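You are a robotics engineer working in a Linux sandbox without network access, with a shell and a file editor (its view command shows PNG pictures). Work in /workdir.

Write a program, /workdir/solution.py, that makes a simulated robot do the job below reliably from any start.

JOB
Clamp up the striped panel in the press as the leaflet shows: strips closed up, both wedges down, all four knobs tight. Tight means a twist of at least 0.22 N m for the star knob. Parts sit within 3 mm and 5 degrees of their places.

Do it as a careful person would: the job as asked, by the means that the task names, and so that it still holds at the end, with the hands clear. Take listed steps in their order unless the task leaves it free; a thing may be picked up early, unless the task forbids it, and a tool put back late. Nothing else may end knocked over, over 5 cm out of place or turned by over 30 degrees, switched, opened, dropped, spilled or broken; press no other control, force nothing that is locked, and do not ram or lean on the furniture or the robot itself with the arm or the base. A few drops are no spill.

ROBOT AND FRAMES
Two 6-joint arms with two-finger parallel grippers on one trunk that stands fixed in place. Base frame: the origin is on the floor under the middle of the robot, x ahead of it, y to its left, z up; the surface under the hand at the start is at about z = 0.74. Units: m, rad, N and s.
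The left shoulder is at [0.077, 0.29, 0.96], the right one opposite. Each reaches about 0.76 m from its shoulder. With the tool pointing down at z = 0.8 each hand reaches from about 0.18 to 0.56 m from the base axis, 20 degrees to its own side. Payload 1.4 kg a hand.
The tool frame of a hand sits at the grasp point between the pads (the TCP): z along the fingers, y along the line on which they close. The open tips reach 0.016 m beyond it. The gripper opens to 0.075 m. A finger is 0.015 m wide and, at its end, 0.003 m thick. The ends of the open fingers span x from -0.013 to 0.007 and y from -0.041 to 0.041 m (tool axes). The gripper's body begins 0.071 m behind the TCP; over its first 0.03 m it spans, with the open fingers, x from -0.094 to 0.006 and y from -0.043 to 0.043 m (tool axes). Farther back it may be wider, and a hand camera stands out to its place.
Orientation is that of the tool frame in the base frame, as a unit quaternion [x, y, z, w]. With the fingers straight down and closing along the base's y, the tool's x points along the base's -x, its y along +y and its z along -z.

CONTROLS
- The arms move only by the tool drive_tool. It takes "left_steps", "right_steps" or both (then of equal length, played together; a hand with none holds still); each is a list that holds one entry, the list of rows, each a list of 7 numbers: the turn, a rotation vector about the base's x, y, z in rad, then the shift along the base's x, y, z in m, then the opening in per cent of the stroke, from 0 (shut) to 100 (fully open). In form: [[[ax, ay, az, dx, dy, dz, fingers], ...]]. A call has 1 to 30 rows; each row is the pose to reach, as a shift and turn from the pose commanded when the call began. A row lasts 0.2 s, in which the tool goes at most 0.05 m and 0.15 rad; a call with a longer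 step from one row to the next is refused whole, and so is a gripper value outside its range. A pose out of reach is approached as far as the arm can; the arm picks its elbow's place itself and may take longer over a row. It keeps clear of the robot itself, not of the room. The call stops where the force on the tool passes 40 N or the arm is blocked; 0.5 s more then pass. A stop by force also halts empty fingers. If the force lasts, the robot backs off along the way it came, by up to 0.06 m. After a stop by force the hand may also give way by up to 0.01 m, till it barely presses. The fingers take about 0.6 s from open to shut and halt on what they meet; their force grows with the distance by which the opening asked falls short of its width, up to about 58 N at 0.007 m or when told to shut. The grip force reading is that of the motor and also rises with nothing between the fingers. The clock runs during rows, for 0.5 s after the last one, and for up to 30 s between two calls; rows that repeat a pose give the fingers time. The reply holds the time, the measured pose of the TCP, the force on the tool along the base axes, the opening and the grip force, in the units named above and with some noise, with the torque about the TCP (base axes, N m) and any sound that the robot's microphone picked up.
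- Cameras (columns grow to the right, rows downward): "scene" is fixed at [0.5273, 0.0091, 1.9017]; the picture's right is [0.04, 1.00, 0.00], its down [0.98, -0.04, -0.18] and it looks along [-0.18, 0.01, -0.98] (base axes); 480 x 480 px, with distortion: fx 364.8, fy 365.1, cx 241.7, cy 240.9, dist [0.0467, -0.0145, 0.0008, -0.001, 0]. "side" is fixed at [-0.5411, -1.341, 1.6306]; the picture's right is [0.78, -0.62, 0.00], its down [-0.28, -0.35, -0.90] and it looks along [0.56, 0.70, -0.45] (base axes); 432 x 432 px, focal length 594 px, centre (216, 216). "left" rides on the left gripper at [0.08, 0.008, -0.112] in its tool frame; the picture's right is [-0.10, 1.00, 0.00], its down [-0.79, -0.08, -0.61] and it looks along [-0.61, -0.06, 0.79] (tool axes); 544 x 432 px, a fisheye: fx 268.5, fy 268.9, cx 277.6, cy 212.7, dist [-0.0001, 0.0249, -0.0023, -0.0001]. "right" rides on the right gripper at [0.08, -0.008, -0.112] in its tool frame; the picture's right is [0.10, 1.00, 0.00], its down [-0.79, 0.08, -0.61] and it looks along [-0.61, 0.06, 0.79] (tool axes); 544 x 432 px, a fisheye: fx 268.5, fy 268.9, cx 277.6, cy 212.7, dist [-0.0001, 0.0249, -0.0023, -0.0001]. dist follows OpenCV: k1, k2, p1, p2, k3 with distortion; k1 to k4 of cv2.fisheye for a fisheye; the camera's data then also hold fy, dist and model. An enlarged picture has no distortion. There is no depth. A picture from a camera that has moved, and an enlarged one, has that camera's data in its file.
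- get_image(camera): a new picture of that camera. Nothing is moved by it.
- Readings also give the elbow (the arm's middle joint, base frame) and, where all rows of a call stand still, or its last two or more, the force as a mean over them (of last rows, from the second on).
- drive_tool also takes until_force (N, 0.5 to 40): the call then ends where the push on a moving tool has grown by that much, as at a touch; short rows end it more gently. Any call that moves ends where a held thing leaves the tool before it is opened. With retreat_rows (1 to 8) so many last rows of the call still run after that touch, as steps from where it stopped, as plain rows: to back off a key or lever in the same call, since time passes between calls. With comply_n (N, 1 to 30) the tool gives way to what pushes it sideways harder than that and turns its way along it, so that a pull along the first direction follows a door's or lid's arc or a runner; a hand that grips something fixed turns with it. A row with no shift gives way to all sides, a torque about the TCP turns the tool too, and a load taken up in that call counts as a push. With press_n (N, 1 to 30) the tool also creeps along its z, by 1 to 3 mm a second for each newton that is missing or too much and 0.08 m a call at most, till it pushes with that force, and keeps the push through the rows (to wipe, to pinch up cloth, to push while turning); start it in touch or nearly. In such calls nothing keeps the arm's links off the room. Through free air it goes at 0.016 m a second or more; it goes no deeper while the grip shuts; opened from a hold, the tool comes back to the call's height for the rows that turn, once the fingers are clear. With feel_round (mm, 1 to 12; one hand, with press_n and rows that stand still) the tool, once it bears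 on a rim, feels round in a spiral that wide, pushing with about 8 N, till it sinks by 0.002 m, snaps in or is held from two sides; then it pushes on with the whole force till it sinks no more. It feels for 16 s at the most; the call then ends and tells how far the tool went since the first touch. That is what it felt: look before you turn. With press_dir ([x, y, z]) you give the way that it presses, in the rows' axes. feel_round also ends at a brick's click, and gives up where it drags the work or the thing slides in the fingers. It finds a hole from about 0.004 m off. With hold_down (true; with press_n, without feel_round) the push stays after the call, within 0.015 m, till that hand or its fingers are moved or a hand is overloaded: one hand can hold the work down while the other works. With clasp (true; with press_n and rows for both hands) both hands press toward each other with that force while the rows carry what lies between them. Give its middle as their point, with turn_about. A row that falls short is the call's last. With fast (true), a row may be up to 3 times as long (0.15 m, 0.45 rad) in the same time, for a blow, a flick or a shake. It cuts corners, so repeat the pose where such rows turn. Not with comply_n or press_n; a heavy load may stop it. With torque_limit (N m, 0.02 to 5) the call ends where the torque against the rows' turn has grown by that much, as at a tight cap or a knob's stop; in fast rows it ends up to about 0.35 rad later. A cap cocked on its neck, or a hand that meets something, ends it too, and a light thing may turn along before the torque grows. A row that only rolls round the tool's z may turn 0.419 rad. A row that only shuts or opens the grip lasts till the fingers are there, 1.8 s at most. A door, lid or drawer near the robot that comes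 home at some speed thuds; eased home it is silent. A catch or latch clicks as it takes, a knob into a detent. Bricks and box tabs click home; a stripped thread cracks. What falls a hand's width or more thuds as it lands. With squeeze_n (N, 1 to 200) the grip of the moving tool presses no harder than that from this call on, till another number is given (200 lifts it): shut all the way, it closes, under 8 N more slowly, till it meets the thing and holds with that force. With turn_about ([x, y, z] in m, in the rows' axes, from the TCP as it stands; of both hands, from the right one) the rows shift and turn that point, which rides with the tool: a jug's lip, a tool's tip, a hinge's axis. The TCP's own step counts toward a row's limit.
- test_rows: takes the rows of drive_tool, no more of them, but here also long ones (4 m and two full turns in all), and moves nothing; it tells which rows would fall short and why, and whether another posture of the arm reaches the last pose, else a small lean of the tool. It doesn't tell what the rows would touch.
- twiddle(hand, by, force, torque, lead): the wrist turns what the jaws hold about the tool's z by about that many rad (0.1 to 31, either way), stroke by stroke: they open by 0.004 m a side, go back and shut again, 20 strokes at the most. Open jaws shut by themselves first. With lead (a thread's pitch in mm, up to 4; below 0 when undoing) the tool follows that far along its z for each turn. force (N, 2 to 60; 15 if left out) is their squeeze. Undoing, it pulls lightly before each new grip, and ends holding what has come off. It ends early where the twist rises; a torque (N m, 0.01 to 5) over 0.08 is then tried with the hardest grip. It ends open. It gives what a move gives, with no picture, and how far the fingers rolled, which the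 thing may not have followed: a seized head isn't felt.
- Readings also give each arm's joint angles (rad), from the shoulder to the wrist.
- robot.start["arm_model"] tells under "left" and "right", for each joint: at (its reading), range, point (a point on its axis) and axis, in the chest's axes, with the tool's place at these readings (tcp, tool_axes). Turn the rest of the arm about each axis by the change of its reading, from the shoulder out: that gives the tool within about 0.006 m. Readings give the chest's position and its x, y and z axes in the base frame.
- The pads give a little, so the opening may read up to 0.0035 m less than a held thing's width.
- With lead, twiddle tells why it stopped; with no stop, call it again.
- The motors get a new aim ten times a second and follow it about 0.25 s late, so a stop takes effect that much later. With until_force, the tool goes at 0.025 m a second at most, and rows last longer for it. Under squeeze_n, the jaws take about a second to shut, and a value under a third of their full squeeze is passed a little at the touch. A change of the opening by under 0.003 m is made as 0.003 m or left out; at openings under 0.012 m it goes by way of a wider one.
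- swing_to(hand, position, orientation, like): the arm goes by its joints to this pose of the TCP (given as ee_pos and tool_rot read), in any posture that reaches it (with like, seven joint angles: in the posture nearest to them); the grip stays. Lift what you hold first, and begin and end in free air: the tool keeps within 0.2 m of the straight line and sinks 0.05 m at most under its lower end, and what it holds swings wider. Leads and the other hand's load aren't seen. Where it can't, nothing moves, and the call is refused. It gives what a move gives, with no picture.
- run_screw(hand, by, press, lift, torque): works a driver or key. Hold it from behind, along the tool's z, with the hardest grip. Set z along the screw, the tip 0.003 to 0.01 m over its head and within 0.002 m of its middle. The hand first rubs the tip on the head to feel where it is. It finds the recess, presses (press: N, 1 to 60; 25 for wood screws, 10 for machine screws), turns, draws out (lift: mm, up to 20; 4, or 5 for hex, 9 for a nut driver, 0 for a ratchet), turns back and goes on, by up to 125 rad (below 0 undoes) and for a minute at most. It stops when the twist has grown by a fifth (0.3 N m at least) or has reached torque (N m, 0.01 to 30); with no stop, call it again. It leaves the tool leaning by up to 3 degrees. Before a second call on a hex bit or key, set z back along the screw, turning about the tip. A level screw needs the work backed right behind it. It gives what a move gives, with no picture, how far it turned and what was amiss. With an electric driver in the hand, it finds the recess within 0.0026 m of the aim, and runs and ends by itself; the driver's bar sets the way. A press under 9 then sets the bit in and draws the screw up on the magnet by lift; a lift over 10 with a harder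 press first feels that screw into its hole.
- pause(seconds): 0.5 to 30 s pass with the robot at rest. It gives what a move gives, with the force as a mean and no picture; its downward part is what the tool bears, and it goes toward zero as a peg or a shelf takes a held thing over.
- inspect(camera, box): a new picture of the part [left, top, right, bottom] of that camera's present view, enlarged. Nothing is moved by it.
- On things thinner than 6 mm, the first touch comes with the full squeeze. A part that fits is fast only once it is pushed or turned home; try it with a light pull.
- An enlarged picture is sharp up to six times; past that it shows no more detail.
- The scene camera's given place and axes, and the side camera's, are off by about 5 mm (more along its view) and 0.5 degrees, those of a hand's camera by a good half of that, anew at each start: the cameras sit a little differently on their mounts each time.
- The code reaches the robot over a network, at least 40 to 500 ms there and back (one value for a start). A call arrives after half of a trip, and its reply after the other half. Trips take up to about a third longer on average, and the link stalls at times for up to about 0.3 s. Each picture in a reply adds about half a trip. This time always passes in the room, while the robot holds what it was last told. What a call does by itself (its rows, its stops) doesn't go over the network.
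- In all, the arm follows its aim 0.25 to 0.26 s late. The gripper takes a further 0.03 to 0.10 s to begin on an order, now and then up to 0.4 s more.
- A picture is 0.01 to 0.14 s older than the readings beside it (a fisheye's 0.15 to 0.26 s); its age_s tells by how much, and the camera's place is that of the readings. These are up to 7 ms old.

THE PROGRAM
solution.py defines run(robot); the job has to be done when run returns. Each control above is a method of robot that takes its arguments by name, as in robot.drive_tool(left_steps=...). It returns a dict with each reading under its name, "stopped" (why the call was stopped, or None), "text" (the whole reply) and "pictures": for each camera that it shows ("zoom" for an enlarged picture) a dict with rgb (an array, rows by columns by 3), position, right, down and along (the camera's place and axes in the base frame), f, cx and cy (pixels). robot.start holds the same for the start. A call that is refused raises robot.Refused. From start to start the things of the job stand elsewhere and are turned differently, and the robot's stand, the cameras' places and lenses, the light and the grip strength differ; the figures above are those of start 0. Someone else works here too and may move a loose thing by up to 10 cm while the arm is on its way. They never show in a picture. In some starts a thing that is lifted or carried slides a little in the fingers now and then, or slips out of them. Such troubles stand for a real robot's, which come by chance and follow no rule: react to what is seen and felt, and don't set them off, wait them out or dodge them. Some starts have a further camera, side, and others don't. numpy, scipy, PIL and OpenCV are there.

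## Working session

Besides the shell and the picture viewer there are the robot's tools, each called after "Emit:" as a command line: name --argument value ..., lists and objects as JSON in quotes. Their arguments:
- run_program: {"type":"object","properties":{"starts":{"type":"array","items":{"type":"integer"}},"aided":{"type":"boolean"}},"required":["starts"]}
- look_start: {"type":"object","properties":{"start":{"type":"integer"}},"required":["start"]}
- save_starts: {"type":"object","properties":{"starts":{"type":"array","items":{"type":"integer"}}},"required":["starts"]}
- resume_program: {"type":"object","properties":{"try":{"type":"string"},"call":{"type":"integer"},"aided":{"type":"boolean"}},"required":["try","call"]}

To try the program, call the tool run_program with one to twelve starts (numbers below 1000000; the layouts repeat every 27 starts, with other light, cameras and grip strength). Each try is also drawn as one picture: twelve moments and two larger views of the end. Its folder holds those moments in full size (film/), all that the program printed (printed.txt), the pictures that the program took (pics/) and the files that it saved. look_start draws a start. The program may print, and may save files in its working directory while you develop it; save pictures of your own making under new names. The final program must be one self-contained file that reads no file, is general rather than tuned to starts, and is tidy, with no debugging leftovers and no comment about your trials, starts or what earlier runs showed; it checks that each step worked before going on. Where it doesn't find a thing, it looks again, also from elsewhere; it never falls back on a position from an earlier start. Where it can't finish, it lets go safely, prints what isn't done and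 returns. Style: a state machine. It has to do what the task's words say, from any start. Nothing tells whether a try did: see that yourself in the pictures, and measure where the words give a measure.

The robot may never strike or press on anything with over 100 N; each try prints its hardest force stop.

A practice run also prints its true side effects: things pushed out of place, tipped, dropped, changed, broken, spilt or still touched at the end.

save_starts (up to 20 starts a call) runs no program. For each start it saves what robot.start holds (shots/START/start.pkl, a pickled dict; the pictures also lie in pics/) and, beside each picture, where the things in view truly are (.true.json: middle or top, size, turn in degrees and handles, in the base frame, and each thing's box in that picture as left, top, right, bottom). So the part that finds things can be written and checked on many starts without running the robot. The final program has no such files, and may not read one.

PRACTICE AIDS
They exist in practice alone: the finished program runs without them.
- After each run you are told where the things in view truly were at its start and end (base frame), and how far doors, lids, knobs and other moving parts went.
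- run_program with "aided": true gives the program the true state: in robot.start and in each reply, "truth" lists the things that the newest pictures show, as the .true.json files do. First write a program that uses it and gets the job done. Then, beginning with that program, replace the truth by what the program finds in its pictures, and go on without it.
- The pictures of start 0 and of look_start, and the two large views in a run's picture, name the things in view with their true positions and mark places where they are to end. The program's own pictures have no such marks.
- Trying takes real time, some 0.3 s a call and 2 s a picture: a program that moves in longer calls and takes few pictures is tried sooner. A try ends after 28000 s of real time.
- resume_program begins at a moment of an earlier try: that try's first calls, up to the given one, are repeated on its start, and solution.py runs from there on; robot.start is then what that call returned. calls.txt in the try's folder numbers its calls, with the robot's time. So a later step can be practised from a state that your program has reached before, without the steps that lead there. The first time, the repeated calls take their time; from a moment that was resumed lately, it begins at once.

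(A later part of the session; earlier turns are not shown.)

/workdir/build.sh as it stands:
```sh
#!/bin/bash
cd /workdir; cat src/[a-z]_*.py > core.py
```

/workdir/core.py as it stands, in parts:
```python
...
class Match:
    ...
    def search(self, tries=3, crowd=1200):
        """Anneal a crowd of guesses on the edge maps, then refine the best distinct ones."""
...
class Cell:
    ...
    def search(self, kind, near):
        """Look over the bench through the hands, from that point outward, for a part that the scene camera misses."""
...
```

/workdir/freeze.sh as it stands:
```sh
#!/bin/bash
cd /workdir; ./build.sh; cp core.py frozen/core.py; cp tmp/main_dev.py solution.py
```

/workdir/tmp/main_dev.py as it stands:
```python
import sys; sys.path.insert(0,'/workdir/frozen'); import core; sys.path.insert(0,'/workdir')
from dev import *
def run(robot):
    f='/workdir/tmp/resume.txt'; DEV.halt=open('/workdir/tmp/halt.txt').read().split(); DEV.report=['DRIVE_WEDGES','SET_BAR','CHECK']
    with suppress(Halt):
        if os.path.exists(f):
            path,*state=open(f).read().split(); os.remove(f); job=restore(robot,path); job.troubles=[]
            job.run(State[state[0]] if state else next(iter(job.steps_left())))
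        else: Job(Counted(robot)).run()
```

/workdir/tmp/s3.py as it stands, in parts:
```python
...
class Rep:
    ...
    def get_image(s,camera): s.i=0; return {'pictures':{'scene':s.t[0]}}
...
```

View /workdir/runs/073_start441/film.png

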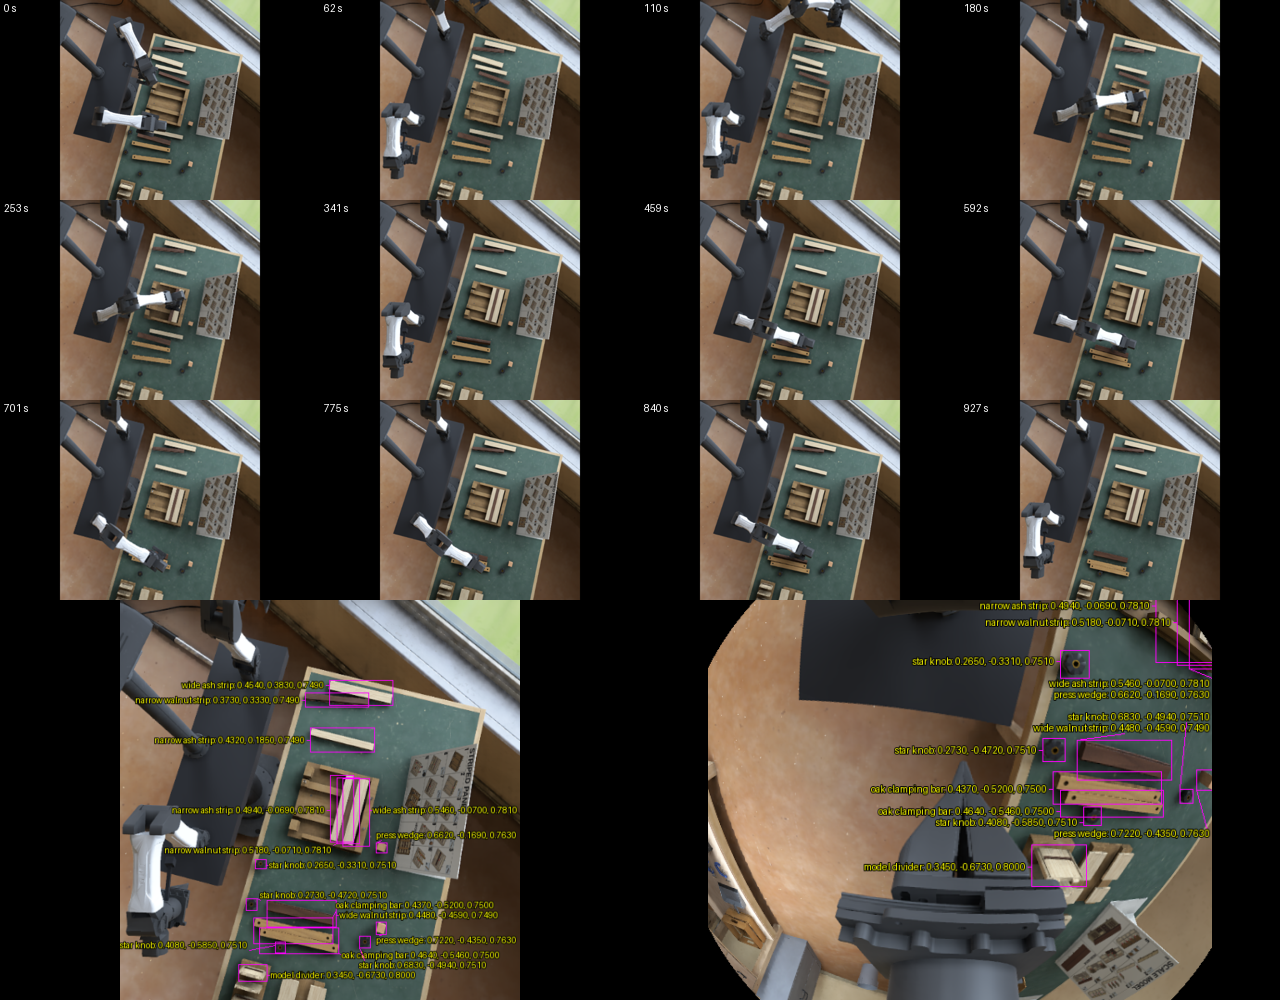

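```bash
cd /workdir; cat tmp/mm.py | head -20; python tmp/mm.py 073_start441 33 35 37 39 41 44; sed -n '2576,2584p;3284,3293p;3874,3882p;5380,5389p' runs/073_start441/notes.txt | sed -E 's/([0-9]\.[0-9]{2})[0-9]+/\1/g; s/  +/ /g' | cut -c1-260
```

```text
import sys
from PIL import Image, ImageDraw
d=sys.argv[1]; ns=[int(a) for a in sys.argv[2:]]
ims=[Image.open(f'runs/{d}/m{n:03d}.jpg').convert('RGB') for n in ns]
H=600
ims=[im.resize((int(im.width*H/im.height),H)) for im in ims]
rows=[];cur=[];w=0
for im in ims:
    if w+im.width>1600 and cur: rows.append(cur);cur=[];w=0
    cur.append(im);w+=im.width
rows.append(cur)
out=Image.new('RGB',(max(sum(i.width for i in r) for r in rows),H*len(rows)))
k=0
for j,r in enumerate(rows):
    x=0
    for im in r:
        ImageDraw.Draw(im).text((4,4),str(ns[k]),fill=(255,255,0));k+=1
        out.paste(im,(x,j*H));x+=im.width
out.save('tmp/mm.png')
move right 12 dq [-5.4 3.97 1.49 1.27 5.99 -3.66] dp [-1.97 -2.9 -1.14] F [-2.6 -0.2 2.2] [0.02 0.04 0.01] w 0.04
look right agree 0.92 cam [-0.15 0.87 0.43 0.54 0.3 0.57] [('press', 274, 0.95, 0.0), ('wide ash', 54, 1.0, 1.0), ('narrow walnut', 43, 0.93, 0.76), ('narrow ash', 37, 0.97, 0.85), ('wide walnut', 241, 0.86, 0.77), ('bar', 129, 0.98, 0.97), ('bar', 130, 0.93, 
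 pic 37
pick wide walnut seen off [-0.04 0.83 0. 0. 0. -1.52] 0.81
move right 4 dq [ 0.14 -4.17 -1.24 8.4 0.29 -1.61] dp [-0.65 -0.07 1.72] F [-1.1 0.1 3.6] [0.05 0.1 0.05] w 0.04
move right 3 dq [ 0.95 -22.49 -4.59 30.23 0.41 -1.49] dp [-0.77 0.15 8.58] F [-1.8 0. 7.7] [0.24 0.22 0.04] w 0.04
move right 4 dq [ 1.46 -38.17 -4.71 44.43 2.03 -1.03] dp [-0.85 0.06 14.03] F [-2.8 2.3 12.1] [0.29 0.24 0.03] w 0.04
gripped wide walnut 0.0 0.03 off [-3.42 -4.22 -2.16]
TROUBLE the fingers missed the wide walnut
FETCH wide walnut right lean 0.0 rough cost 24.8 0 [ 0.45 -0.4 0.74] 0.0 (array([ 0.47, -0.35, 0.74]), 0.0)
move right 7 dq [ 3.42 3.61 1.32 -2.51 3.75 10.62] dp [-0.17 1.13 -1.49] F [0.1 1. 2.3] [ 0.05 0.04 -0.01] w 0.04
look right agree 0.89 cam [ 0.1 0.08 0.39 0.94 -0.59 0.05] [('press', 200, 0.94, 0.0), ('wide ash', 25, 1.0, 1.0), ('narrow walnut', 18, 0.83, 0.76), ('bar', 131, 0.96, 0.86), ('wide walnut', 206, 0.8, 0.7), ('bar', 125, 0.92, 0.67), ('knob', 111, 0.88, 0.76)]
 pic 39
pick wide walnut seen off [-0.28 -1.45 0. 0. 0. -3.06] 0.75
move right 4 dq [ 1.01 -7.45 6.38 2.92 -3.43 0.36] dp [-1.54 0.98 1.4 ] F [0.9 1.8 4. ] [ 0.07 0.07 -0.02] w 0.04
move right 3 dq [ 2.43 -22.34 -0.57 27.95 -3.1 -4.72] dp [-1.57 1.16 8.78] F [-2. 1.9 6.4] [ 0.17 0.09 -0.04] w 0.04
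move right 4 dq [ 3.44 -34.69 -1.04 43.38 -3.1 -1.61] dp [-2.28 1.66 13.67] F [-4.3 2.7 9.3] [0.25 0.17 0.03] w 0.04
gripped wide walnut 0.0 0.03 off [ 0.01 -5.53 -2.61]
TROUBLE the fingers missed the wide walnut
FETCH wide walnut right lean 0.0 rough cost 24.8 0 [ 0.45 -0.42 0.74] 0.0 (array([ 0.47, -0.35, 0.74]), 0.0)
move right 7 dq [-1. 7.35 0.11 0.3 -0.35 8.44] dp [-1.34 0.24 -2.75] F [-3.7 -0.8 1.5] [ 0.04 -0.02 -0.03] w 0.04
look right agree 0.89 cam [-0.21 -0.52 0.11 0.1 -0.42 -0.99] [('press', 160, 0.94, 0.0), ('wide ash', 11, 1.0, 1.0), ('wide walnut', 243, 0.84, 0.74), ('bar', 100, 0.97, 0.87), ('bar', 129, 0.9, 0.74), ('knob', 112, 0.88, 0.81)]
 pic 41
pick wide walnut seen off [-0.03 0.6 0. 0. 0. 2.04] 0.79
move right 4 dq [-1.08 -0.99 -2.22 4.72 -4.62 1.96] dp [-0.07 0.38 0.5 ] F [-0.2 -0.4 2.1] [ 0.01 0.01 -0.03] w 0.04
move right 3 dq [ 2.15 -1. 5.58 -1.66 -0.52 2.19] dp [-1.28 1.11 -0.68] F [-0.2 -0.4 2.3] [0.03 0.03 0. ] w 0.04
gripped wide walnut 0.01 0.03 off [ 0.45 -13. -7.47]
TROUBLE the fingers missed the wide walnut
FETCH wide walnut right lean 0.0 cost 0 0 [ 0.45 -0.45 0.74] 0.0 direct
move right 18 dq [-9.03 -1.2 9.78 0.5 -3.91 1.21] dp [-4.39 -0.88 -1.37] F [-2.9 0.5 2.8] [ 0.06 0.09 -0.04] w 0.05
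look right agree 0.79 cam [-0.07 0.45 -0.03 -0.74 0.39 1.23] [('press', 439, 0.77, 0.0), ('wide walnut', 232, 0.91, 0.84), ('bar', 116, 0.62, 0.51), ('knob', 105, 0.83, 0.72)]
 pic 44
pick wide walnut seen off [-0.28 -1.17 0. 0. 0. 1.27] 0.87
move right 4 dq [ -4.12 -11.97 -5.28 34.82 -3.12 2.4 ] dp [-4.23 0.7 6.33] F [-0.7 1.8 5.3] [-0.04 0.01 -0.06] w 0.05
move right 6 dq [ 2.43 -34.24 -14.96 81.23 12.78 5.05] dp [-7.01 1.33 17.88] F [-5.9 3.6 10.5] [-0.15 -0.03 -0.08] w 0.05
move right 8 dq [ 1.91 -57.11 -7.85 99.12 12.81 4.42] dp [-9.24 1.85 25.36] F [-4.1 3.9 17.3] [-0.2 0.03 -0.03] w 0.05
CALL 319 drive_tool ['stopped in row 1 (right hand): the force on the tool passed its limit at 40 N (the readings are from after the stop); the commanded pose is now the measured one']
TROUBLE the right arm stopped: stopped in row 1 (right hand): the force on the tool passed its limit at 40 N (the readings are from after the stop); the commanded pose is now the measured one
```

View /workdir/tmp/mm.png

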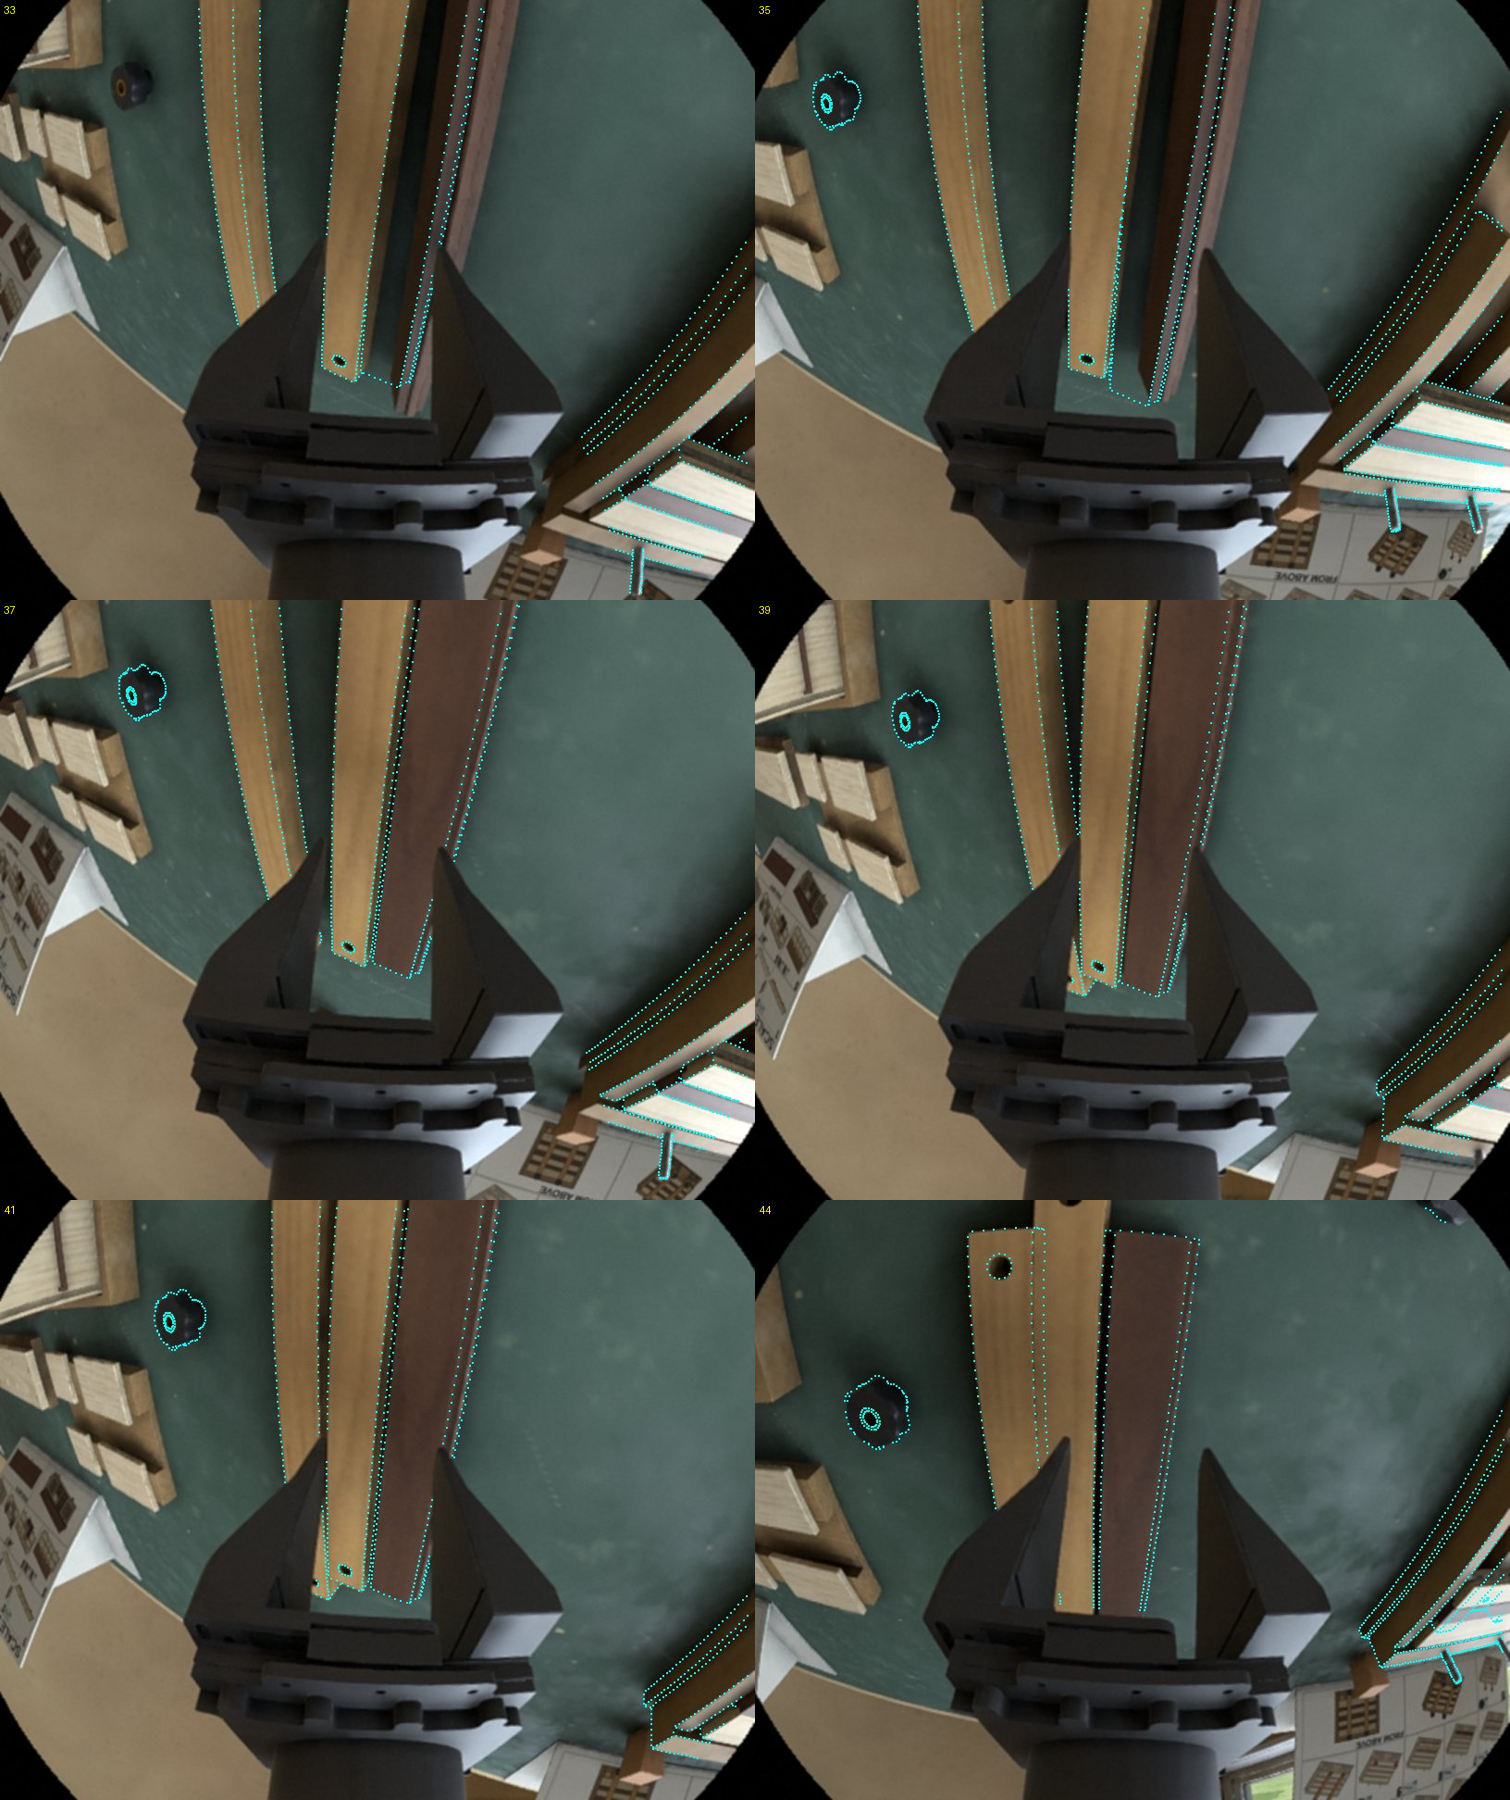

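```bash
cd /workdir; cat > tmp/tight.py <<'E'
import glob,re
rows=[]
for f in sorted(glob.glob('runs/0[4-9]*_start*/notes.txt')):
    L=open(f).read().splitlines(); cur=None
    for i,l in enumerate(L):
        m=re.match(r'FETCH (.*) (left|right) lean (\S+) (rough)? ?cost (\S+) (\S+) \[([^\]]*)\] (\S+)',l)
        if m: cur=(m.group(1),float(m.group(3)),bool(m.group(4)),float(m.group(5)),m.group(7),m.group(8)); 
        if l.startswith('gripped') and cur and cur[0] not in('wedge','knob'):
            ok=not L[i+1].startswith('TROUBLE')
            mv=[x for x in L[max(i-4,0):i] if x.startswith('move')]
            dz=float(re.search(r'dp \[([^\]]*)\]',mv[-1]).group(1).split()[2]) if mv else 0
            off=re.search(r'off \[([^\]]*)\]',l).group(1)
            rows.append((f[5:17],cur,ok,dz,off)); cur=None
print(len(rows),sum(not r[2] for r in rows))
for r in rows:
    if r[1][3]>5 or not r[2]: print(r[0],r[1][0],'lean',r[1][1],'rough'*r[1][2],'cost %.1f'%r[1][3],'tilt',r[1][5],'OK' if r[2] else 'MISS','dz %.1f'%r[3],[round(float(x),1) for x in r[4].split()])
E
python tmp/tight.py | tail -70; sed -n 1,62p src/e_survey.py
```

```text
1261 24
047_start133 bar lean 0.45  cost 9.9 tilt direct OK dz 0.5 [-0.8, -1.9, -1.2]
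050_start224 narrow walnut lean 0.3  cost 10.4 tilt 0.0 OK dz 0.6 [0.6, -0.4, -0.0]
050_start225 wide ash lean 0.15  cost 0.0 tilt 0.0 MISS dz 28.1 [-4.4, -2.5, -12.8]
052_start244 narrow walnut lean 0.0  cost 15.8 tilt 0.0 OK dz 2.6 [1.9, 1.2, -0.8]
052_start245 narrow walnut lean 0.3  cost 15.2 tilt 0.0 OK dz -1.0 [-0.3, -0.6, 0.6]
052_start245 narrow walnut lean 0.15  cost 9.6 tilt 0.0 OK dz -1.3 [0.8, -1.1, 1.1]
052_start266 narrow ash lean 0.15  cost 0.0 tilt 0.0 MISS dz -0.2 [-0.4, -0.7, 1.0]
052_start266 narrow ash lean 0.15  cost 0.0 tilt 0.0 MISS dz -0.5 [1.2, -0.4, 0.9]
052_start266 narrow ash lean 0.15  cost 0.0 tilt 0.0 MISS dz -0.4 [1.2, -0.1, 1.1]
052_start266 narrow ash lean 0.15  cost 0.0 tilt 0.0 MISS dz -1.1 [1.0, -1.1, 0.8]
052_start266 narrow ash lean 0.15  cost 0.0 tilt 0.0 MISS dz 0.0 [0.7, -1.3, 0.8]
054_start272 narrow walnut lean 0.3  cost 15.2 tilt 0.0 OK dz 0.2 [0.5, 1.5, -0.1]
055_start295 bar lean 0.45  cost 9.9 tilt 0.0 OK dz 1.5 [0.5, -0.1, 1.8]
055_start298 narrow walnut lean 0.0  cost 15.5 tilt 0.0 MISS dz 54.2 [0.5, -22.2, -23.2]
055_start298 narrow walnut lean 0.0  cost 15.5 tilt 0.0 OK dz -0.6 [0.1, 2.3, 0.1]
055_start299 narrow walnut lean 0.15  cost 15.2 tilt 0.0 OK dz 0.7 [-0.2, -1.5, -2.1]
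058_start305 narrow walnut lean 0.15  cost 10.8 tilt 0.0 OK dz 1.1 [-1.0, -0.0, 0.1]
059_start325 narrow walnut lean 0.0  cost 15.4 tilt 0.0 OK dz 2.3 [0.0, 1.9, -0.8]
061_start413 narrow walnut lean 0.3  cost 10.4 tilt 0.0 OK dz 2.5 [-0.2, 0.8, -0.1]
061_start418 narrow walnut lean 0.15  cost 0.0 tilt 0.0 MISS dz -1.1 [0.3, -0.9, 0.8]
063_start424 narrow walnut lean 0.15  cost 0.0 tilt 0.0 MISS dz 0.9 [-0.1, 0.4, -0.3]
063_start424 narrow walnut lean 0.15  cost 0.0 tilt 0.0 MISS dz -0.6 [-0.5, 0.1, 1.8]
063_start424 narrow walnut lean 0.15  cost 0.0 tilt 0.0 MISS dz -0.2 [-0.6, -3.5, 1.9]
063_start424 narrow walnut lean 0.15  cost 0.0 tilt 0.0 MISS dz -1.0 [0.1, 0.8, 1.9]
063_start424 narrow walnut lean 0.15  cost 0.0 tilt 0.0 MISS dz 0.4 [-0.7, -2.4, -1.4]
063_start424 narrow walnut lean 0.15  cost 0.0 tilt 0.0 MISS dz -1.7 [-0.4, 0.4, 1.8]
063_start424 narrow walnut lean 0.15  cost 0.0 tilt 0.0 MISS dz -0.1 [0.9, 1.0, 2.4]
063_start424 narrow walnut lean 0.15  cost 0.0 tilt 0.0 MISS dz 0.1 [0.8, 0.0, 1.2]
063_start424 narrow walnut lean 0.15  cost 0.0 tilt 0.0 MISS dz -0.4 [0.7, -1.1, 1.6]
063_start430 bar lean 0.45  cost 9.9 tilt 0.0 OK dz -0.5 [-0.2, 0.8, -0.8]
063_start433 narrow walnut lean 0.0  cost 15.8 tilt 0.0 OK dz -1.1 [0.8, 0.2, 0.7]
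063_start434 narrow walnut lean 0.3  cost 15.2 tilt 0.0 OK dz -0.5 [0.1, 0.7, 0.9]
065_start440 narrow walnut lean 0.3  cost 10.4 tilt 0.0 OK dz -0.3 [-0.1, -1.2, 0.6]
072_start439 wide walnut lean 0.0  cost 15.2 tilt 0.0 OK dz -0.7 [0.5, -0.8, 0.7]
072_start440 narrow walnut lean 0.3  cost 10.4 tilt 0.0 OK dz 0.2 [0.4, -0.5, 0.6]
073_start441 wide walnut lean 0.0 rough cost 16.8 tilt 0.0 MISS dz 2.3 [1.4, -1.2, 7.2]
073_start441 wide walnut lean 0.15 rough cost 24.8 tilt 0.0 MISS dz 14.0 [-3.4, -4.2, -2.2]
073_start441 wide walnut lean 0.0 rough cost 24.8 tilt 0.0 MISS dz 13.7 [0.0, -5.5, -2.6]
073_start441 wide walnut lean 0.0 rough cost 24.8 tilt 0.0 MISS dz -0.7 [0.5, -13.0, -7.5]
073_start441 wide walnut lean 0.93 rough cost 25.9 tilt 0.0 MISS dz 19.4 [-7.9, -1.0, 2.0]
073_start441 wide walnut lean 0.0 rough cost 24.8 tilt 0.0 MISS dz -0.7 [-2.4, -15.5, -9.2]
073_start441 wide walnut lean 0.15  cost 11.2 tilt 0.0 MISS dz 5.7 [-2.2, 1.8, -0.4]


# ---------------------------------------------------------------- surveying the bench

WEIGHT = {"wide ash": 1.0, "narrow ash": 0.65, "wide walnut": 0.8, "narrow walnut": 0.6, "bar": 1.0, "wedge": 0.2, "knob": 0.2}
COUNT = {"wide ash": 2, "narrow ash": 2, "wide walnut": 1, "narrow walnut": 2, "bar": 2, "wedge": 2, "knob": 4}
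CELL = 0.002
# Each wood against the mat, in logarithms: its brightness, its red over green and its green over blue.
WOODS = {"ash": (0.84, 0.22, 0.06), "walnut": (0.03, 0.40, 0.04), "bar": (0.53, 0.36, 0.25)}


# The tilts toward +x, each after a spin, at which a small part comes to rest when it topples.
TOPPLED = {"wedge": [(np.pi / 2, 0), (1.416, np.pi), (np.pi / 2, np.pi / 2), (np.pi / 2, -np.pi / 2), (np.pi, 0)],
           "knob": [(np.pi / 4, np.pi / 6), (np.pi / 2, np.pi / 6), (np.pi, np.pi / 6)]}


def grounded(shape, R):
    """The pose with that turn in which the shape lies on z = 0, centred over the origin."""
    return Pose(-(R @ shape.middle) * [1, 1, 0] - (shape.skin @ R[2]).min() * Z, R)


def rests(kind):
    """The ways in which a part can lie: as it should, and then toppled or, if it is long, on its edge."""
    turns = [rot(tilt * Y) @ rot(spin * Z) for tilt, spin in TOPPLED[kind]] if kind in TOPPLED else [rot(np.pi / 2 * X)]
    return [Pose()] + [grounded(SHAPES[kind], R) for R in turns]


RESTS = {kind: rests(kind) for kind in WEIGHT}


def all_round(place, rests, turns=8):
    """Poses on the level place for each of the rests, turned every way."""
    return [Pose.flat(*place, 2 * np.pi * k / turns) @ rest for rest in rests for k in range(turns)]


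class Thing:
    def __init__(self, kind, pose, shape=None):
        self.kind, self.pose, self.shape, self.weight = kind, pose, shape or SHAPES[kind], WEIGHT.get(kind, 0)
        self.sighted = self.examined = self.settled = False
        self.turn_known, self.misses, self.taken_from = kind not in ("wide ash", "wedge"), 0, None
        self.stud, self.turned, self.twist, self.drag = None, 0.0, 0.0, []

    @property
    def doubt(self):
        """How far off its pose may be; less once a hand's camera has sighted it."""
        return lying(0.001, 0.0003 / self.shape.radius + 0.003) * (1 if self.sighted else 2.5) if self.weight else FIXED

    @property
    def middle(self):
        return self.pose(self.shape.middle)

    @property
    def rest(self):
        """How the thing lies: its pose in a level frame under it."""
        return min(RESTS[self.kind], key=lambda rest: (self.pose @ rest.inv).tilt)

    @property
    def toppled(self):
        return self.rest.tilt > 0

    @property
    def place(self):
```

```bash
cd /workdir; cat dev.py | head -90; ls runs/073_start441/ck_* | tr '\n' ' '; sed -n 62,305p src/e_survey.py
```

```text
import sys,pickle,time,json; sys.path.insert(0,'/workdir')
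from core import *
from tools_m import *
np.set_printoptions(precision=2,suppress=True,linewidth=190,legacy="1.25")
KIND={'wide ash strip':'wide ash','narrow ash strip':'narrow ash','wide walnut strip':'wide walnut','narrow walnut strip':'narrow walnut','oak clamping bar':'bar','press wedge':'wedge','star knob':'knob'}
def true_things(T):
    out=[]
    for t in T:
        k=KIND.get(t['name'])
        if k: out.append((k,Pose.flat(t['centre'][0],t['centre'][1],t['foot_top_z'][0],np.radians(t['yaw'])+(np.pi/2 if k=='bar' else np.pi/6 if k=='knob' else 0))))
    return out
def draw(m,k=0,scale=2,crop=None):
    v=m.views[k]; im=cv2.resize(v.rgb,None,fx=scale,fy=scale,interpolation=cv2.INTER_CUBIC)
    for item,view,P,T,w in m.groups:
        if view is v:
            for u,w_ in (v.pixels(item.local(P))+.5)*scale-.5:
                if 1<=u<im.shape[1]-1 and 0<=w_<im.shape[0]-1: im[max(int(w_+.5)-1,0):int(w_+.5)+1,int(u+.5)-1:int(u+.5)+1]=(0,255,255) if not item.rides else (255,0,255)
    return im
import os,traceback
class Counted:
    def __init__(s,robot,n=0): s._r,s.n,s.start,s.Refused=robot,n,robot.start,robot.Refused; s.last=robot.start
    def __getattr__(s,k):
        f=getattr(s._r,k)
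        def g(**kw):
            s.n+=1; r=f(**kw)
            if 'clock' in r: s.last=r
            extra=[l for l in r['text'].split('\n') if any(w in l.lower() for w in ('sound','click','thud','crack','heard','stopp','short'))]
            if extra or k in('twiddle',): note('CALL',s.n,k,extra if k!='twiddle' else r['text'][:300])
            return r
        return g
def checkpoint(job,name):
    r=job.robot; job.robot=None
    for h in job.hands: h.robot=None
    pickle.dump((job,r.n,DEV.n),open(f'ck_{name}.pkl','wb')); attach(job,r); note('CHECKPOINT',name,'call',r.n,'clock',r.last.get('clock'))
def attach(job,r):
    job.robot=r
    for h in job.hands: h.robot=r
def restore(robot,path):
    job,n,DEV.n=pickle.load(open('/workdir/runs/'+path,'rb')); attach(job,Counted(robot,n))
    for t in job.things: t.shape=SHAPES[t.kind]
    return job
def start_no(): return int(os.getcwd().split('start')[-1].split('_')[0])
def true_world(job):
    for h in job.hands: h.park()
    T=job.robot.get_image(camera='scene')['truth']; s=start_no()%27; pp=pickle.load(open('/workdir/tmp/presspos.pkl','rb'))[s]
    job.press=Thing('press',Pose.flat(.415+.05*round((pp[0]-.415)/.05),-.07+.05*round((pp[1]+.07)/.05),BENCH))
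    job.things=[job.press]+[Thing(k,p@Pose.flat(0,0,0,np.pi/2) if k=='wedge' else p) for k,p in true_things(T)]
def tell(job,h,kind='star knob',near=None):
    T=job.robot.get_image(camera=h.name)['truth']; near=h.tool.p if near is None else near
    t=min([t for t in T if t['name']==kind],key=lambda t:np.linalg.norm(np.subtract(t['centre'],near)),default=None)
    note('   TRUTH',t and {k:v for k,v in t.items() if k not in('name','size','box')})
def attach(job,r):
    job.robot=job.survey.robot=r
    for h in job.hands: h.robot=r
def checkpoint(job,name):
    r=job.robot; attach(job,None); v,job.survey.views=job.survey.views,[]; p,job.survey.plan=getattr(job.survey,'plan',None),None
    pickle.dump((job,r.n,DEV.n),open(f'ck_{name}.pkl','wb')); attach(job,r); job.survey.views,job.survey.plan=v,p
def restore(robot,path):
    job,n,DEV.n=pickle.load(open(glob.glob('/workdir/runs/'+path)[0],'rb')); attach(job,Counted(robot,n))
    for t in job.things: t.shape=SHAPES.get(t.kind,t.shape)
    return job
import glob
def hook(job,state):
    checkpoint(job,job.robot.n)
    if state is State.RECOVER:
        for h in job.hands:
            if not h.parked: job.robot.get_image(camera=h.name)
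        job.robot.get_image(camera='scene')
DEV.hook=staticmethod(hook)
def rep(job,tag=''):
    T=job.robot.get_image(camera='scene').get('truth',[]); o=job.press.pose.p; o=np.array([.415+.05*round((o[0]-.415)/.05),-.07+.05*round((o[1]+.07)/.05),.74])
    note('TRUTH',tag,' '.join('%s%s'%(t['name'].split()[-1][:2],np.round((t['centre']-o)*1e3).astype(int).tolist()) for t in sorted(T,key=lambda t:(t['name'].split()[-1],-t['centre'][0])) if t['centre'][2]>.77 and abs(t['centre']-o)[:2].max()<.15).replace(', ',','))
class Halt(Exception): pass
def hook(job,state):
    checkpoint(job,job.robot.n)
    if state is State.RECOVER:
        for h in job.hands:
            if not h.parked: job.robot.get_image(camera=h.name)
        job.robot.get_image(camera='scene')
    if state.name in getattr(DEV,'report',()): rep(job)
    if state.name in getattr(DEV,'halt',()):
        for h in job.hands: job.retire(h)
        rep(job); raise Halt
DEV.hook=staticmethod(hook)
Thing.settled=False
runs/073_start441/ck_0.pkl runs/073_start441/ck_101.pkl runs/073_start441/ck_11.pkl runs/073_start441/ck_117.pkl runs/073_start441/ck_136.pkl runs/073_start441/ck_148.pkl runs/073_start441/ck_158.pkl runs/073_start441/ck_160.pkl runs/073_start441/ck_171.pkl runs/073_start441/ck_179.pkl runs/073_start441/ck_181.pkl runs/073_start441/ck_192.pkl runs/073_start441/ck_20.pkl runs/073_start441/ck_203.pkl runs/073_start441/ck_205.pkl runs/073_start441/ck_216.pkl runs/073_start441/ck_226.pkl runs/073_start441/ck_228.pkl runs/073_start441/ck_239.pkl runs/073_start441/ck_251.pkl runs/073_start441/ck_253.pkl runs/073_start441/ck_264.pkl runs/073_start441/ck_274.pkl runs/073_start441/ck_277.pkl runs/073_start441/ck_288.pkl runs/073_start441/ck_299.pkl runs/073_start441/ck_301.pkl runs/073_start441/ck_312.pkl runs/073_start441/ck_319.pkl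 runs/073_start441/ck_321.pkl runs/073_start441/ck_33.pkl runs/073_start441/ck_332.pkl runs/073_start441/ck_343.pkl runs/073_start441/ck_346.pkl runs/073_start441/ck_357.pkl runs/073_start441/ck_374.pkl runs/073_start441/ck_61.pkl runs/073_start441/ck_79.pkl     def place(self):
        return (self.pose @ self.rest.inv).p

    @property
    def off_bench(self):
        return self.place[2] > BENCH + 0.006

    def holds(self, points):
        return np.any([depth_in(self.pose.inv(points), solid) > 0 for solid in self.shape.solids], 0)

    def gap(self, shape, pose, beyond):
        """How near another shape at that pose comes to this thing."""
        return gap_between(self.shape, shape, self.pose.inv @ pose, beyond)


def grid(reach_x, reach_y, step):
    return np.array([[x, y, 0] for x in np.arange(-reach_x, reach_x, step) for y in np.arange(-reach_y, reach_y, step)])


def sweep(view, camera, shape, poses, shifts):
    """The one of the poses, with the one of the shifts, at which the shape's edges best meet those in the picture."""
    best = (-1, None)
    for pose in poses:
        eye = pose.inv(camera.p)
        P, T = shape.edges(eye)
        keep = np.flatnonzero(~shape.hides(P, eye))
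        keep = keep[::len(keep) // 150 + 1]
        C = camera.inv(pose(P[keep]))
        tangent = np.einsum("nij,nj->ni", view.gradient(C), T[keep] @ pose.R.T @ camera.R)
        facing = np.round(np.arctan2(tangent[:, 0], -tangent[:, 1]) * 8 / np.pi).astype(int) % 8
        uv = np.round(view.pixels(C + (shifts @ camera.R)[:, None])).astype(int).clip(0, view.size - 1)
        score = np.exp(-view.edge_maps[facing, uv[..., 1], uv[..., 0]] ** 2 / 3).mean(1)
        best = max(best, (score.max(), pose.shifted(shifts[score.argmax()])), key=lambda e: e[0])
    return best[1]


def prism(outline, height):
    """An upright solid on the bench over the outline."""
    foot = outline * [1, 1, 0] + BENCH * Z
    return Shape(curves=[line_samples(a + height * Z, b + height * Z, 0.01) for a, b in zip(foot, np.roll(foot, 1, 0))],
                 solids=[np.r_[foot, foot + height * Z]])


def blur(image, sigma):
    return cv2.GaussianBlur(np.float32(image), (0, 0), sigma)


class Plan:
    """The scene camera's pictures, redrawn from straight above at one height and sorted by colour against the mat."""

    def __init__(self, views, camera, corner, height):
        self.camera, self.corner, self.level = camera, corner, BENCH + height
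        rows, columns = np.mgrid[:750, :1220]
        C = camera.inv(self.place(rows / 2 - 0.25, columns / 2 - 0.25))
        image = np.zeros(C.shape, np.float32)
        for view in views:
            uv, shown = np.float32(view.pixels(C)), view.shows(C, 1)
            image[shown] = cv2.remap(view.rgb, uv[..., 0], uv[..., 1], cv2.INTER_LINEAR)[shown]
        self.fine = np.log(image[..., :2].mean(-1) + 20)
        image = np.log(cv2.resize(image, None, fx=0.5, fy=0.5, interpolation=cv2.INTER_AREA) + 6)
        red = image[..., 0] - image[..., 1]
        mat = np.abs(red - np.percentile(red, 25)) < 0.12
        for _ in range(2):
            usual = blur(image * mat[..., None], 20) / (blur(mat, 20)[..., None] + 1e-9)
            self.colour = np.where(blur(mat, 20)[..., None] > 1e-4, image - usual, 1)
            red = self.colour[..., 0] - self.colour[..., 1]
            mat &= (np.abs(red) < 0.1) & (np.abs(self.colour[..., 1]) < 0.35)
        bright = self.colour[..., 1]
        foreign = np.maximum(np.clip((red - 0.09) / 0.12, 0, 1), np.clip((bright - 0.35) / 0.15, 0, 1))
        traits = np.stack([bright, red, self.colour[..., 1] - self.colour[..., 2]], -1)
        likeness = np.array([1 / (1 + (((traits - wood) / [0.15, 0.1, 0.06]) ** 2).sum(-1)) ** 3 for wood in WOODS.values()])
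        self.tones = dict(zip(WOODS, foreign * likeness / likeness.sum(0)), any=foreign)
        self.tones["wedge"] = foreign - self.tones["walnut"]
        self.tones["knob"] = np.maximum(foreign, np.clip(-bright / 0.3, 0, 1))
        _, labels, stats, _ = cv2.connectedComponentsWithStats(cv2.erode(np.uint8(mat), np.ones((3, 3))))
        large = np.flatnonzero(stats[1:, cv2.CC_STAT_AREA] > 3000) + 1
        outline = cv2.boxPoints(cv2.minAreaRect(np.argwhere(np.isin(labels, large))[:, ::-1].astype(np.int32)))
        self.outline = self.place(*outline.T[::-1])
        self.mat = cv2.fillConvexPoly(np.zeros(mat.shape, np.uint8), np.int32(np.round(outline)), 1) > 0
        self.known = np.zeros(mat.shape, bool)

    def place(self, row, column):
        return np.stack(np.broadcast_arrays(self.corner[0] + row * CELL, self.corner[1] + column * CELL, self.level), -1)

    def shadow(self, shape, pose, grow=0):
        """The cells that a shape covers, as the camera sees it."""
        mask = np.zeros(self.mat.shape, np.uint8)
        for piece in shape.pieces:
            ray = pose(piece) - self.camera.p
            cells = ((self.camera.p + ray * (self.level - self.camera.p[2]) / ray[:, 2:])[:, :2] - self.corner) / CELL
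            cv2.fillConvexPoly(mask, cv2.convexHull(np.int32(np.round(cells[:, ::-1] * 16))), 1, shift=4)
        return cv2.dilate(mask, cv2.getStructuringElement(cv2.MORPH_ELLIPSE, (2 * grow + 1,) * 2)) > 0

    def contrast(self, tone):
        """Positive on that tone, negative off it, and zero off the mat or under what is already known."""
        area = 0.4 * self.mat + 0.6 * cv2.dilate(np.uint8(self.mat), np.ones((19, 19)))
        return np.float32((2 * self.tones[tone] - 1) * area * ~self.known)

    def fills(self, thing):
        """How well the thing's shadow stands out from the mat, with bare mat all round."""
        inner, outer = (self.shadow(thing.shape, thing.pose, grow) for grow in (0, 3))
        own, foreign = self.contrast(thing.kind.split()[-1]), self.contrast("any")
        filled, around = np.maximum(own, foreign)[inner], (foreign if thing.kind == "wedge" else np.minimum(own, foreign))[outer & ~inner]
        return (filled.sum() / (len(filled) + 1) - around.sum() / (len(around) + 1)) / 2

    def rods(self, tone, length):
        """Poses at which a rod of that length and tone seems to lie."""
        contrast, n = self.contrast(tone), int(length / CELL) - 2 | 1
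        best, yaws = np.full(contrast.shape, -1, np.float32), np.zeros(contrast.shape)
        for yaw in np.arange(0, 180, 2):
            turn = cv2.getRotationMatrix2D((305, 187), -float(yaw), 1) + [[0, 0, 55], [0, 0, 173]]
            turned = cv2.warpAffine(contrast, turn, (720, 720))
            body, ends = cv2.blur(turned, (11, n)), cv2.blur(turned, (9, 5))
            sides = cv2.blur(turned, (3, n))
            score = (body - 0.15 * (np.roll(ends, n // 2 + 8, 0) + np.roll(ends, -n // 2 - 7, 0))
                     - 0.1 * (np.roll(sides, 13, 1) + np.roll(sides, -13, 1)))
            score = cv2.warpAffine(cv2.blur(score, (5, 5)), turn, contrast.shape[::-1], flags=cv2.WARP_INVERSE_MAP | cv2.INTER_LINEAR)
            yaws[score > best] = np.radians(yaw)
            best = np.maximum(best, score)
        return [Pose.flat(*self.place(*at)[:2], BENCH, yaws[at]) for at in self.peaks(best, 0.4, 10)]

    def lumps(self, tone, radius):
        """Places at which a round lump of that size and tone seems to lie."""
        r = np.hypot(*np.mgrid[-20:21, -20:21]) * CELL
        inside, around = r < radius, (r > radius + 0.011) & (r < radius + 0.02)
        score = cv2.filter2D(self.contrast(tone), -1, inside / inside.sum() - 0.7 * around / around.sum())
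        return [np.r_[self.place(*at)[:2], BENCH] for at in self.peaks(score, 0.6, 5)]

    def rings(self):
        """Places of a bright ring with a dark eye, as on a knob."""
        r = np.hypot(*np.mgrid[-13:14, -13:14])
        eye, bright, dark = (cv2.filter2D(self.fine, -1, zone / zone.sum()) for zone in (r < 3.3, (r > 4.4) & (r < 6), (r > 8) & (r < 13)))
        score = np.minimum(bright - eye, bright - dark) * np.kron(self.contrast("any") != 0, np.ones((2, 2)))
        places = [self.place(row / 2 - 0.25, column / 2 - 0.25) for row, column in self.peaks(score, 0.2, 8)]
        return [Pose.flat(*(place + 0.0035 * (self.camera.p - place))[:2], BENCH) for place in places]

    def strangers(self):
        """The outlines of whatever lies on the mat and is not yet known."""
        free = cv2.erode(np.uint8(self.mat & ~self.known), np.ones((7, 7)), borderValue=1)
        blobs = cv2.morphologyEx(np.uint8(self.tones["any"] > 0.5) * free, cv2.MORPH_OPEN, np.ones((5, 5)))
        return [self.place(*cv2.convexHull(contour)[:, 0].T[::-1])
                for contour in cv2.findContours(blobs, cv2.RETR_EXTERNAL, cv2.CHAIN_APPROX_SIMPLE)[0] if cv2.contourArea(contour) > 40]

    @staticmethod
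    def peaks(score, least, most):
        cells = np.argwhere((score > least) & (score >= cv2.dilate(score, np.ones((11, 11)))))
        return sorted(map(tuple, cells), key=lambda at: -score[at])[:most]


class Survey:
    """Finds the things on the bench with the scene camera."""

    def __init__(self, robot):
        self.robot, self.camera, self.views, self.mat, self.doubted = robot, None, [], None, []

    def photograph(self, press=None):
        """Take the whole picture and enlargements of the bench round the press, which is found first if need be."""
        whole = View(self.robot.get_image(camera="scene")["pictures"]["scene"])
        self.views, camera = [whole], self.camera or whole.given
        guesses = [Pose.flat(0.5, 0, BENCH, yaw) for yaw in np.radians(np.arange(-15, 16, 3))]
        pose = press.pose if press else sweep(whole, camera, SHAPES["press"], guesses, grid(0.2, 0.25, 0.005))
        for x in (-0.26, 0.05):
            for y in (-0.64, -0.345, -0.05, 0.245):
                uv = whole.pixels(camera.inv(box(x, x + 0.31, y, y + 0.295, 0, 0.02) + pose.p))
                low, high = np.clip(uv.min(0) - 2, 0, whole.size), np.clip(uv.max(0) + 2, 0, whole.size)
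                if (high - low).min() > 20:
                    self.views.append(View(self.robot.inspect(camera="scene", box=[int(a) for a in (*low, *high)])["pictures"]["zoom"]))
        return pose

    def find_press(self):
        press = Item(SHAPES["press"], self.photograph(), lying(0.004, 0.02))
        match = Match(self.views, self.views[0].given, 0.012 * np.eye(6)[:, 2:3], [press]).search()
        if press.agree < 0.6:
            raise Trouble("the press is not in view")
        self.camera = match.camera
        return Thing("press", press.pose)

    def fit(self, kind, pose, spread, others):
        """The thing of that kind that fits best near the pose, and the share of its edges that is seen there."""
        item = Item(SHAPES[kind], pose, spread)
        near = [Item(other.shape, other.pose, measured=False) for other in others if other.gap(item.shape, pose, 0.1) < 0.1]
        Match(self.views, self.camera, FIXED, [item] + near).search(2, 240)
        return Thing(kind, item.pose), item.quality * min(item.seen / 30, 1)

    def find_leaflet(self, press):
        guesses = [Pose.flat(*press.pose((0.24, 0, 0)), yaw) for yaw in np.radians(np.arange(-30, 31, 2))]
        pose = sweep(self.views[0], self.camera, SHAPES["leaflet"], guesses, grid(0.12, 0.28, 0.005))
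        item = Item(SHAPES["leaflet"], pose, lying(0.004, 0.02))
        Match(self.views[:1], self.camera, FIXED, [item]).search()
        return [Thing("leaflet", item.pose)] if item.agree > 0.5 else []

    def find_loose(self, press, placed):
        """The leaflet, the parts not yet in the press, and whatever else is on the mat; places that gave trouble count for less."""
        found = self.find_leaflet(press)
        plan = Plan(self.views, self.camera, press.pose.p[:2] - [0.27, 0.66], 0.018)
        for thing in [press] + placed + found:
            plan.known |= plan.shadow(thing.shape, thing.pose, 2)
        taken = np.zeros(plan.known.shape, bool)

        def wanted(kind):
            return sum(other.kind == kind for other in found + placed) < COUNT[kind]

        def long(shifts, turns):
            woods = {kind.split()[-1] for kind in COUNT if kind not in TOPPLED and wanted(kind)}
            rods = [(wood, pose) for wood in sorted(woods) for pose in plan.rods(wood, 0.272 if wood == "bar" else 0.24)]
            return [(kind, pose @ Pose.flat(shift, 0, 0, turn) @ rest, lying(0.004, 0.015)) for wood, pose in rods
                    for kind in COUNT if kind.endswith(wood) and wanted(kind) for shift, turn, rest in product(shifts, turns, RESTS[kind])]

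        def standing(kind):
            if kind == "knob":
                return [(kind, pose, lying(0.0015, 0.3)) for pose in plan.rings()]
            return [(kind, pose, lying(0.003, 0.2)) for place in plan.lumps(kind, 0.014)
                    for pose in all_round(place + 0.015 * (self.camera.p - place) * [1, 1, 0], [Pose()])]

        def toppled(kind):
            places = plan.lumps(kind, 0.014) + [pose.p for pose in plan.rings() if kind == "knob"]
            return [(kind, pose, lying(0.004, 0.2)) for place in places for pose in all_round(place, RESTS[kind][1:])]

        def choose(guesses, least):
            rated = []
            for kind, pose, spread in guesses:
                thing, agree = self.fit(kind, pose, spread, [press] + found)
                doubts = sum(np.linalg.norm(place - thing.place) < 0.05 for place in self.doubted)
                rated.append((agree + plan.fills(thing) - 0.1 * thing.toppled - 0.15 * doubts, thing))
                note("  guess", kind, thing.pose.p[:2] * 1e3, round(np.degrees(thing.pose.yaw)), round(agree, 2), round(plan.fills(thing), 2))  #D
            for quality, thing in sorted(rated, key=lambda e: -e[0]):
                if quality > least and wanted(thing.kind) and taken[plan.shadow(thing.shape, thing.pose)].mean() < 0.4:
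                    found.append(thing)
                    thing.quality = quality  #D
                    taken[plan.shadow(thing.shape, thing.pose)] = True
                    plan.known |= plan.shadow(thing.shape, thing.pose, 1)

        choose(long([0], [0]), 1.5)
        choose(long([-0.012, 0, 0.012], [-0.07, -0.035, 0, 0.035, 0.07]), 1.0)
        for kind in ("knob", "wedge"):
            choose(standing(kind), 1.5)
        choose([guess for kind in TOPPLED if wanted(kind) for guess in standing(kind) + toppled(kind)], 1.0)
        self.plan = plan  #D
        self.mat = faces(np.r_[plan.outline - Z, plan.outline + Z])
        return found + [Thing("stranger", Pose(), prism(outline, 0.12)) for outline in plan.strangers()]
```

```bash
cd /workdir; ./freeze.sh; cat > solution.py <<'E'
def run(robot):
    for t in robot.get_image(camera='scene')['truth']:
        if 'wide walnut' in t['name'] or 'bar' in t['name']: print(t)
E
python tmp/mm.py 073_start441 32 34; sed -n 681,1011p runs/073_start441/notes.txt | grep "guess wide walnut" | sort -k9,9 -n | awk '{print}' | sed -E 's/  +/ /g' | awk '{s=$(NF-1)+$NF; print s, $0}' | sort -rn | head -12
```

```text
1.29  guess wide walnut [ 444.21 -350.9 ] 6 0.53 0.76
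1.28  guess wide walnut [ 443.78 -350.94] 6 0.56 0.72
1.28  guess wide walnut [ 443.43 -350.97] 6 0.56 0.72
1.25  guess wide walnut [376.56 330.94] 9 0.58 0.67
1.25  guess wide walnut [ 444.19 -350.9 ] 6 0.53 0.72
1.25  guess wide walnut [ 443.71 -350.95] 6 0.53 0.72
1.25  guess wide walnut [ 443.67 -350.95] 6 0.53 0.72
1.18  guess wide walnut [ 445.24 -350.79] 6 0.47 0.71
1.15  guess wide walnut [ 442.95 -336.78] 6 0.72 0.43
1.14  guess wide walnut [ 443.02 -336.74] 6 0.71 0.43
1.14  guess wide walnut [ 442.9 -336.78] 6 0.71 0.43
1.08  guess wide walnut [ 442.67 -342.64] 6 0.58 0.5
```

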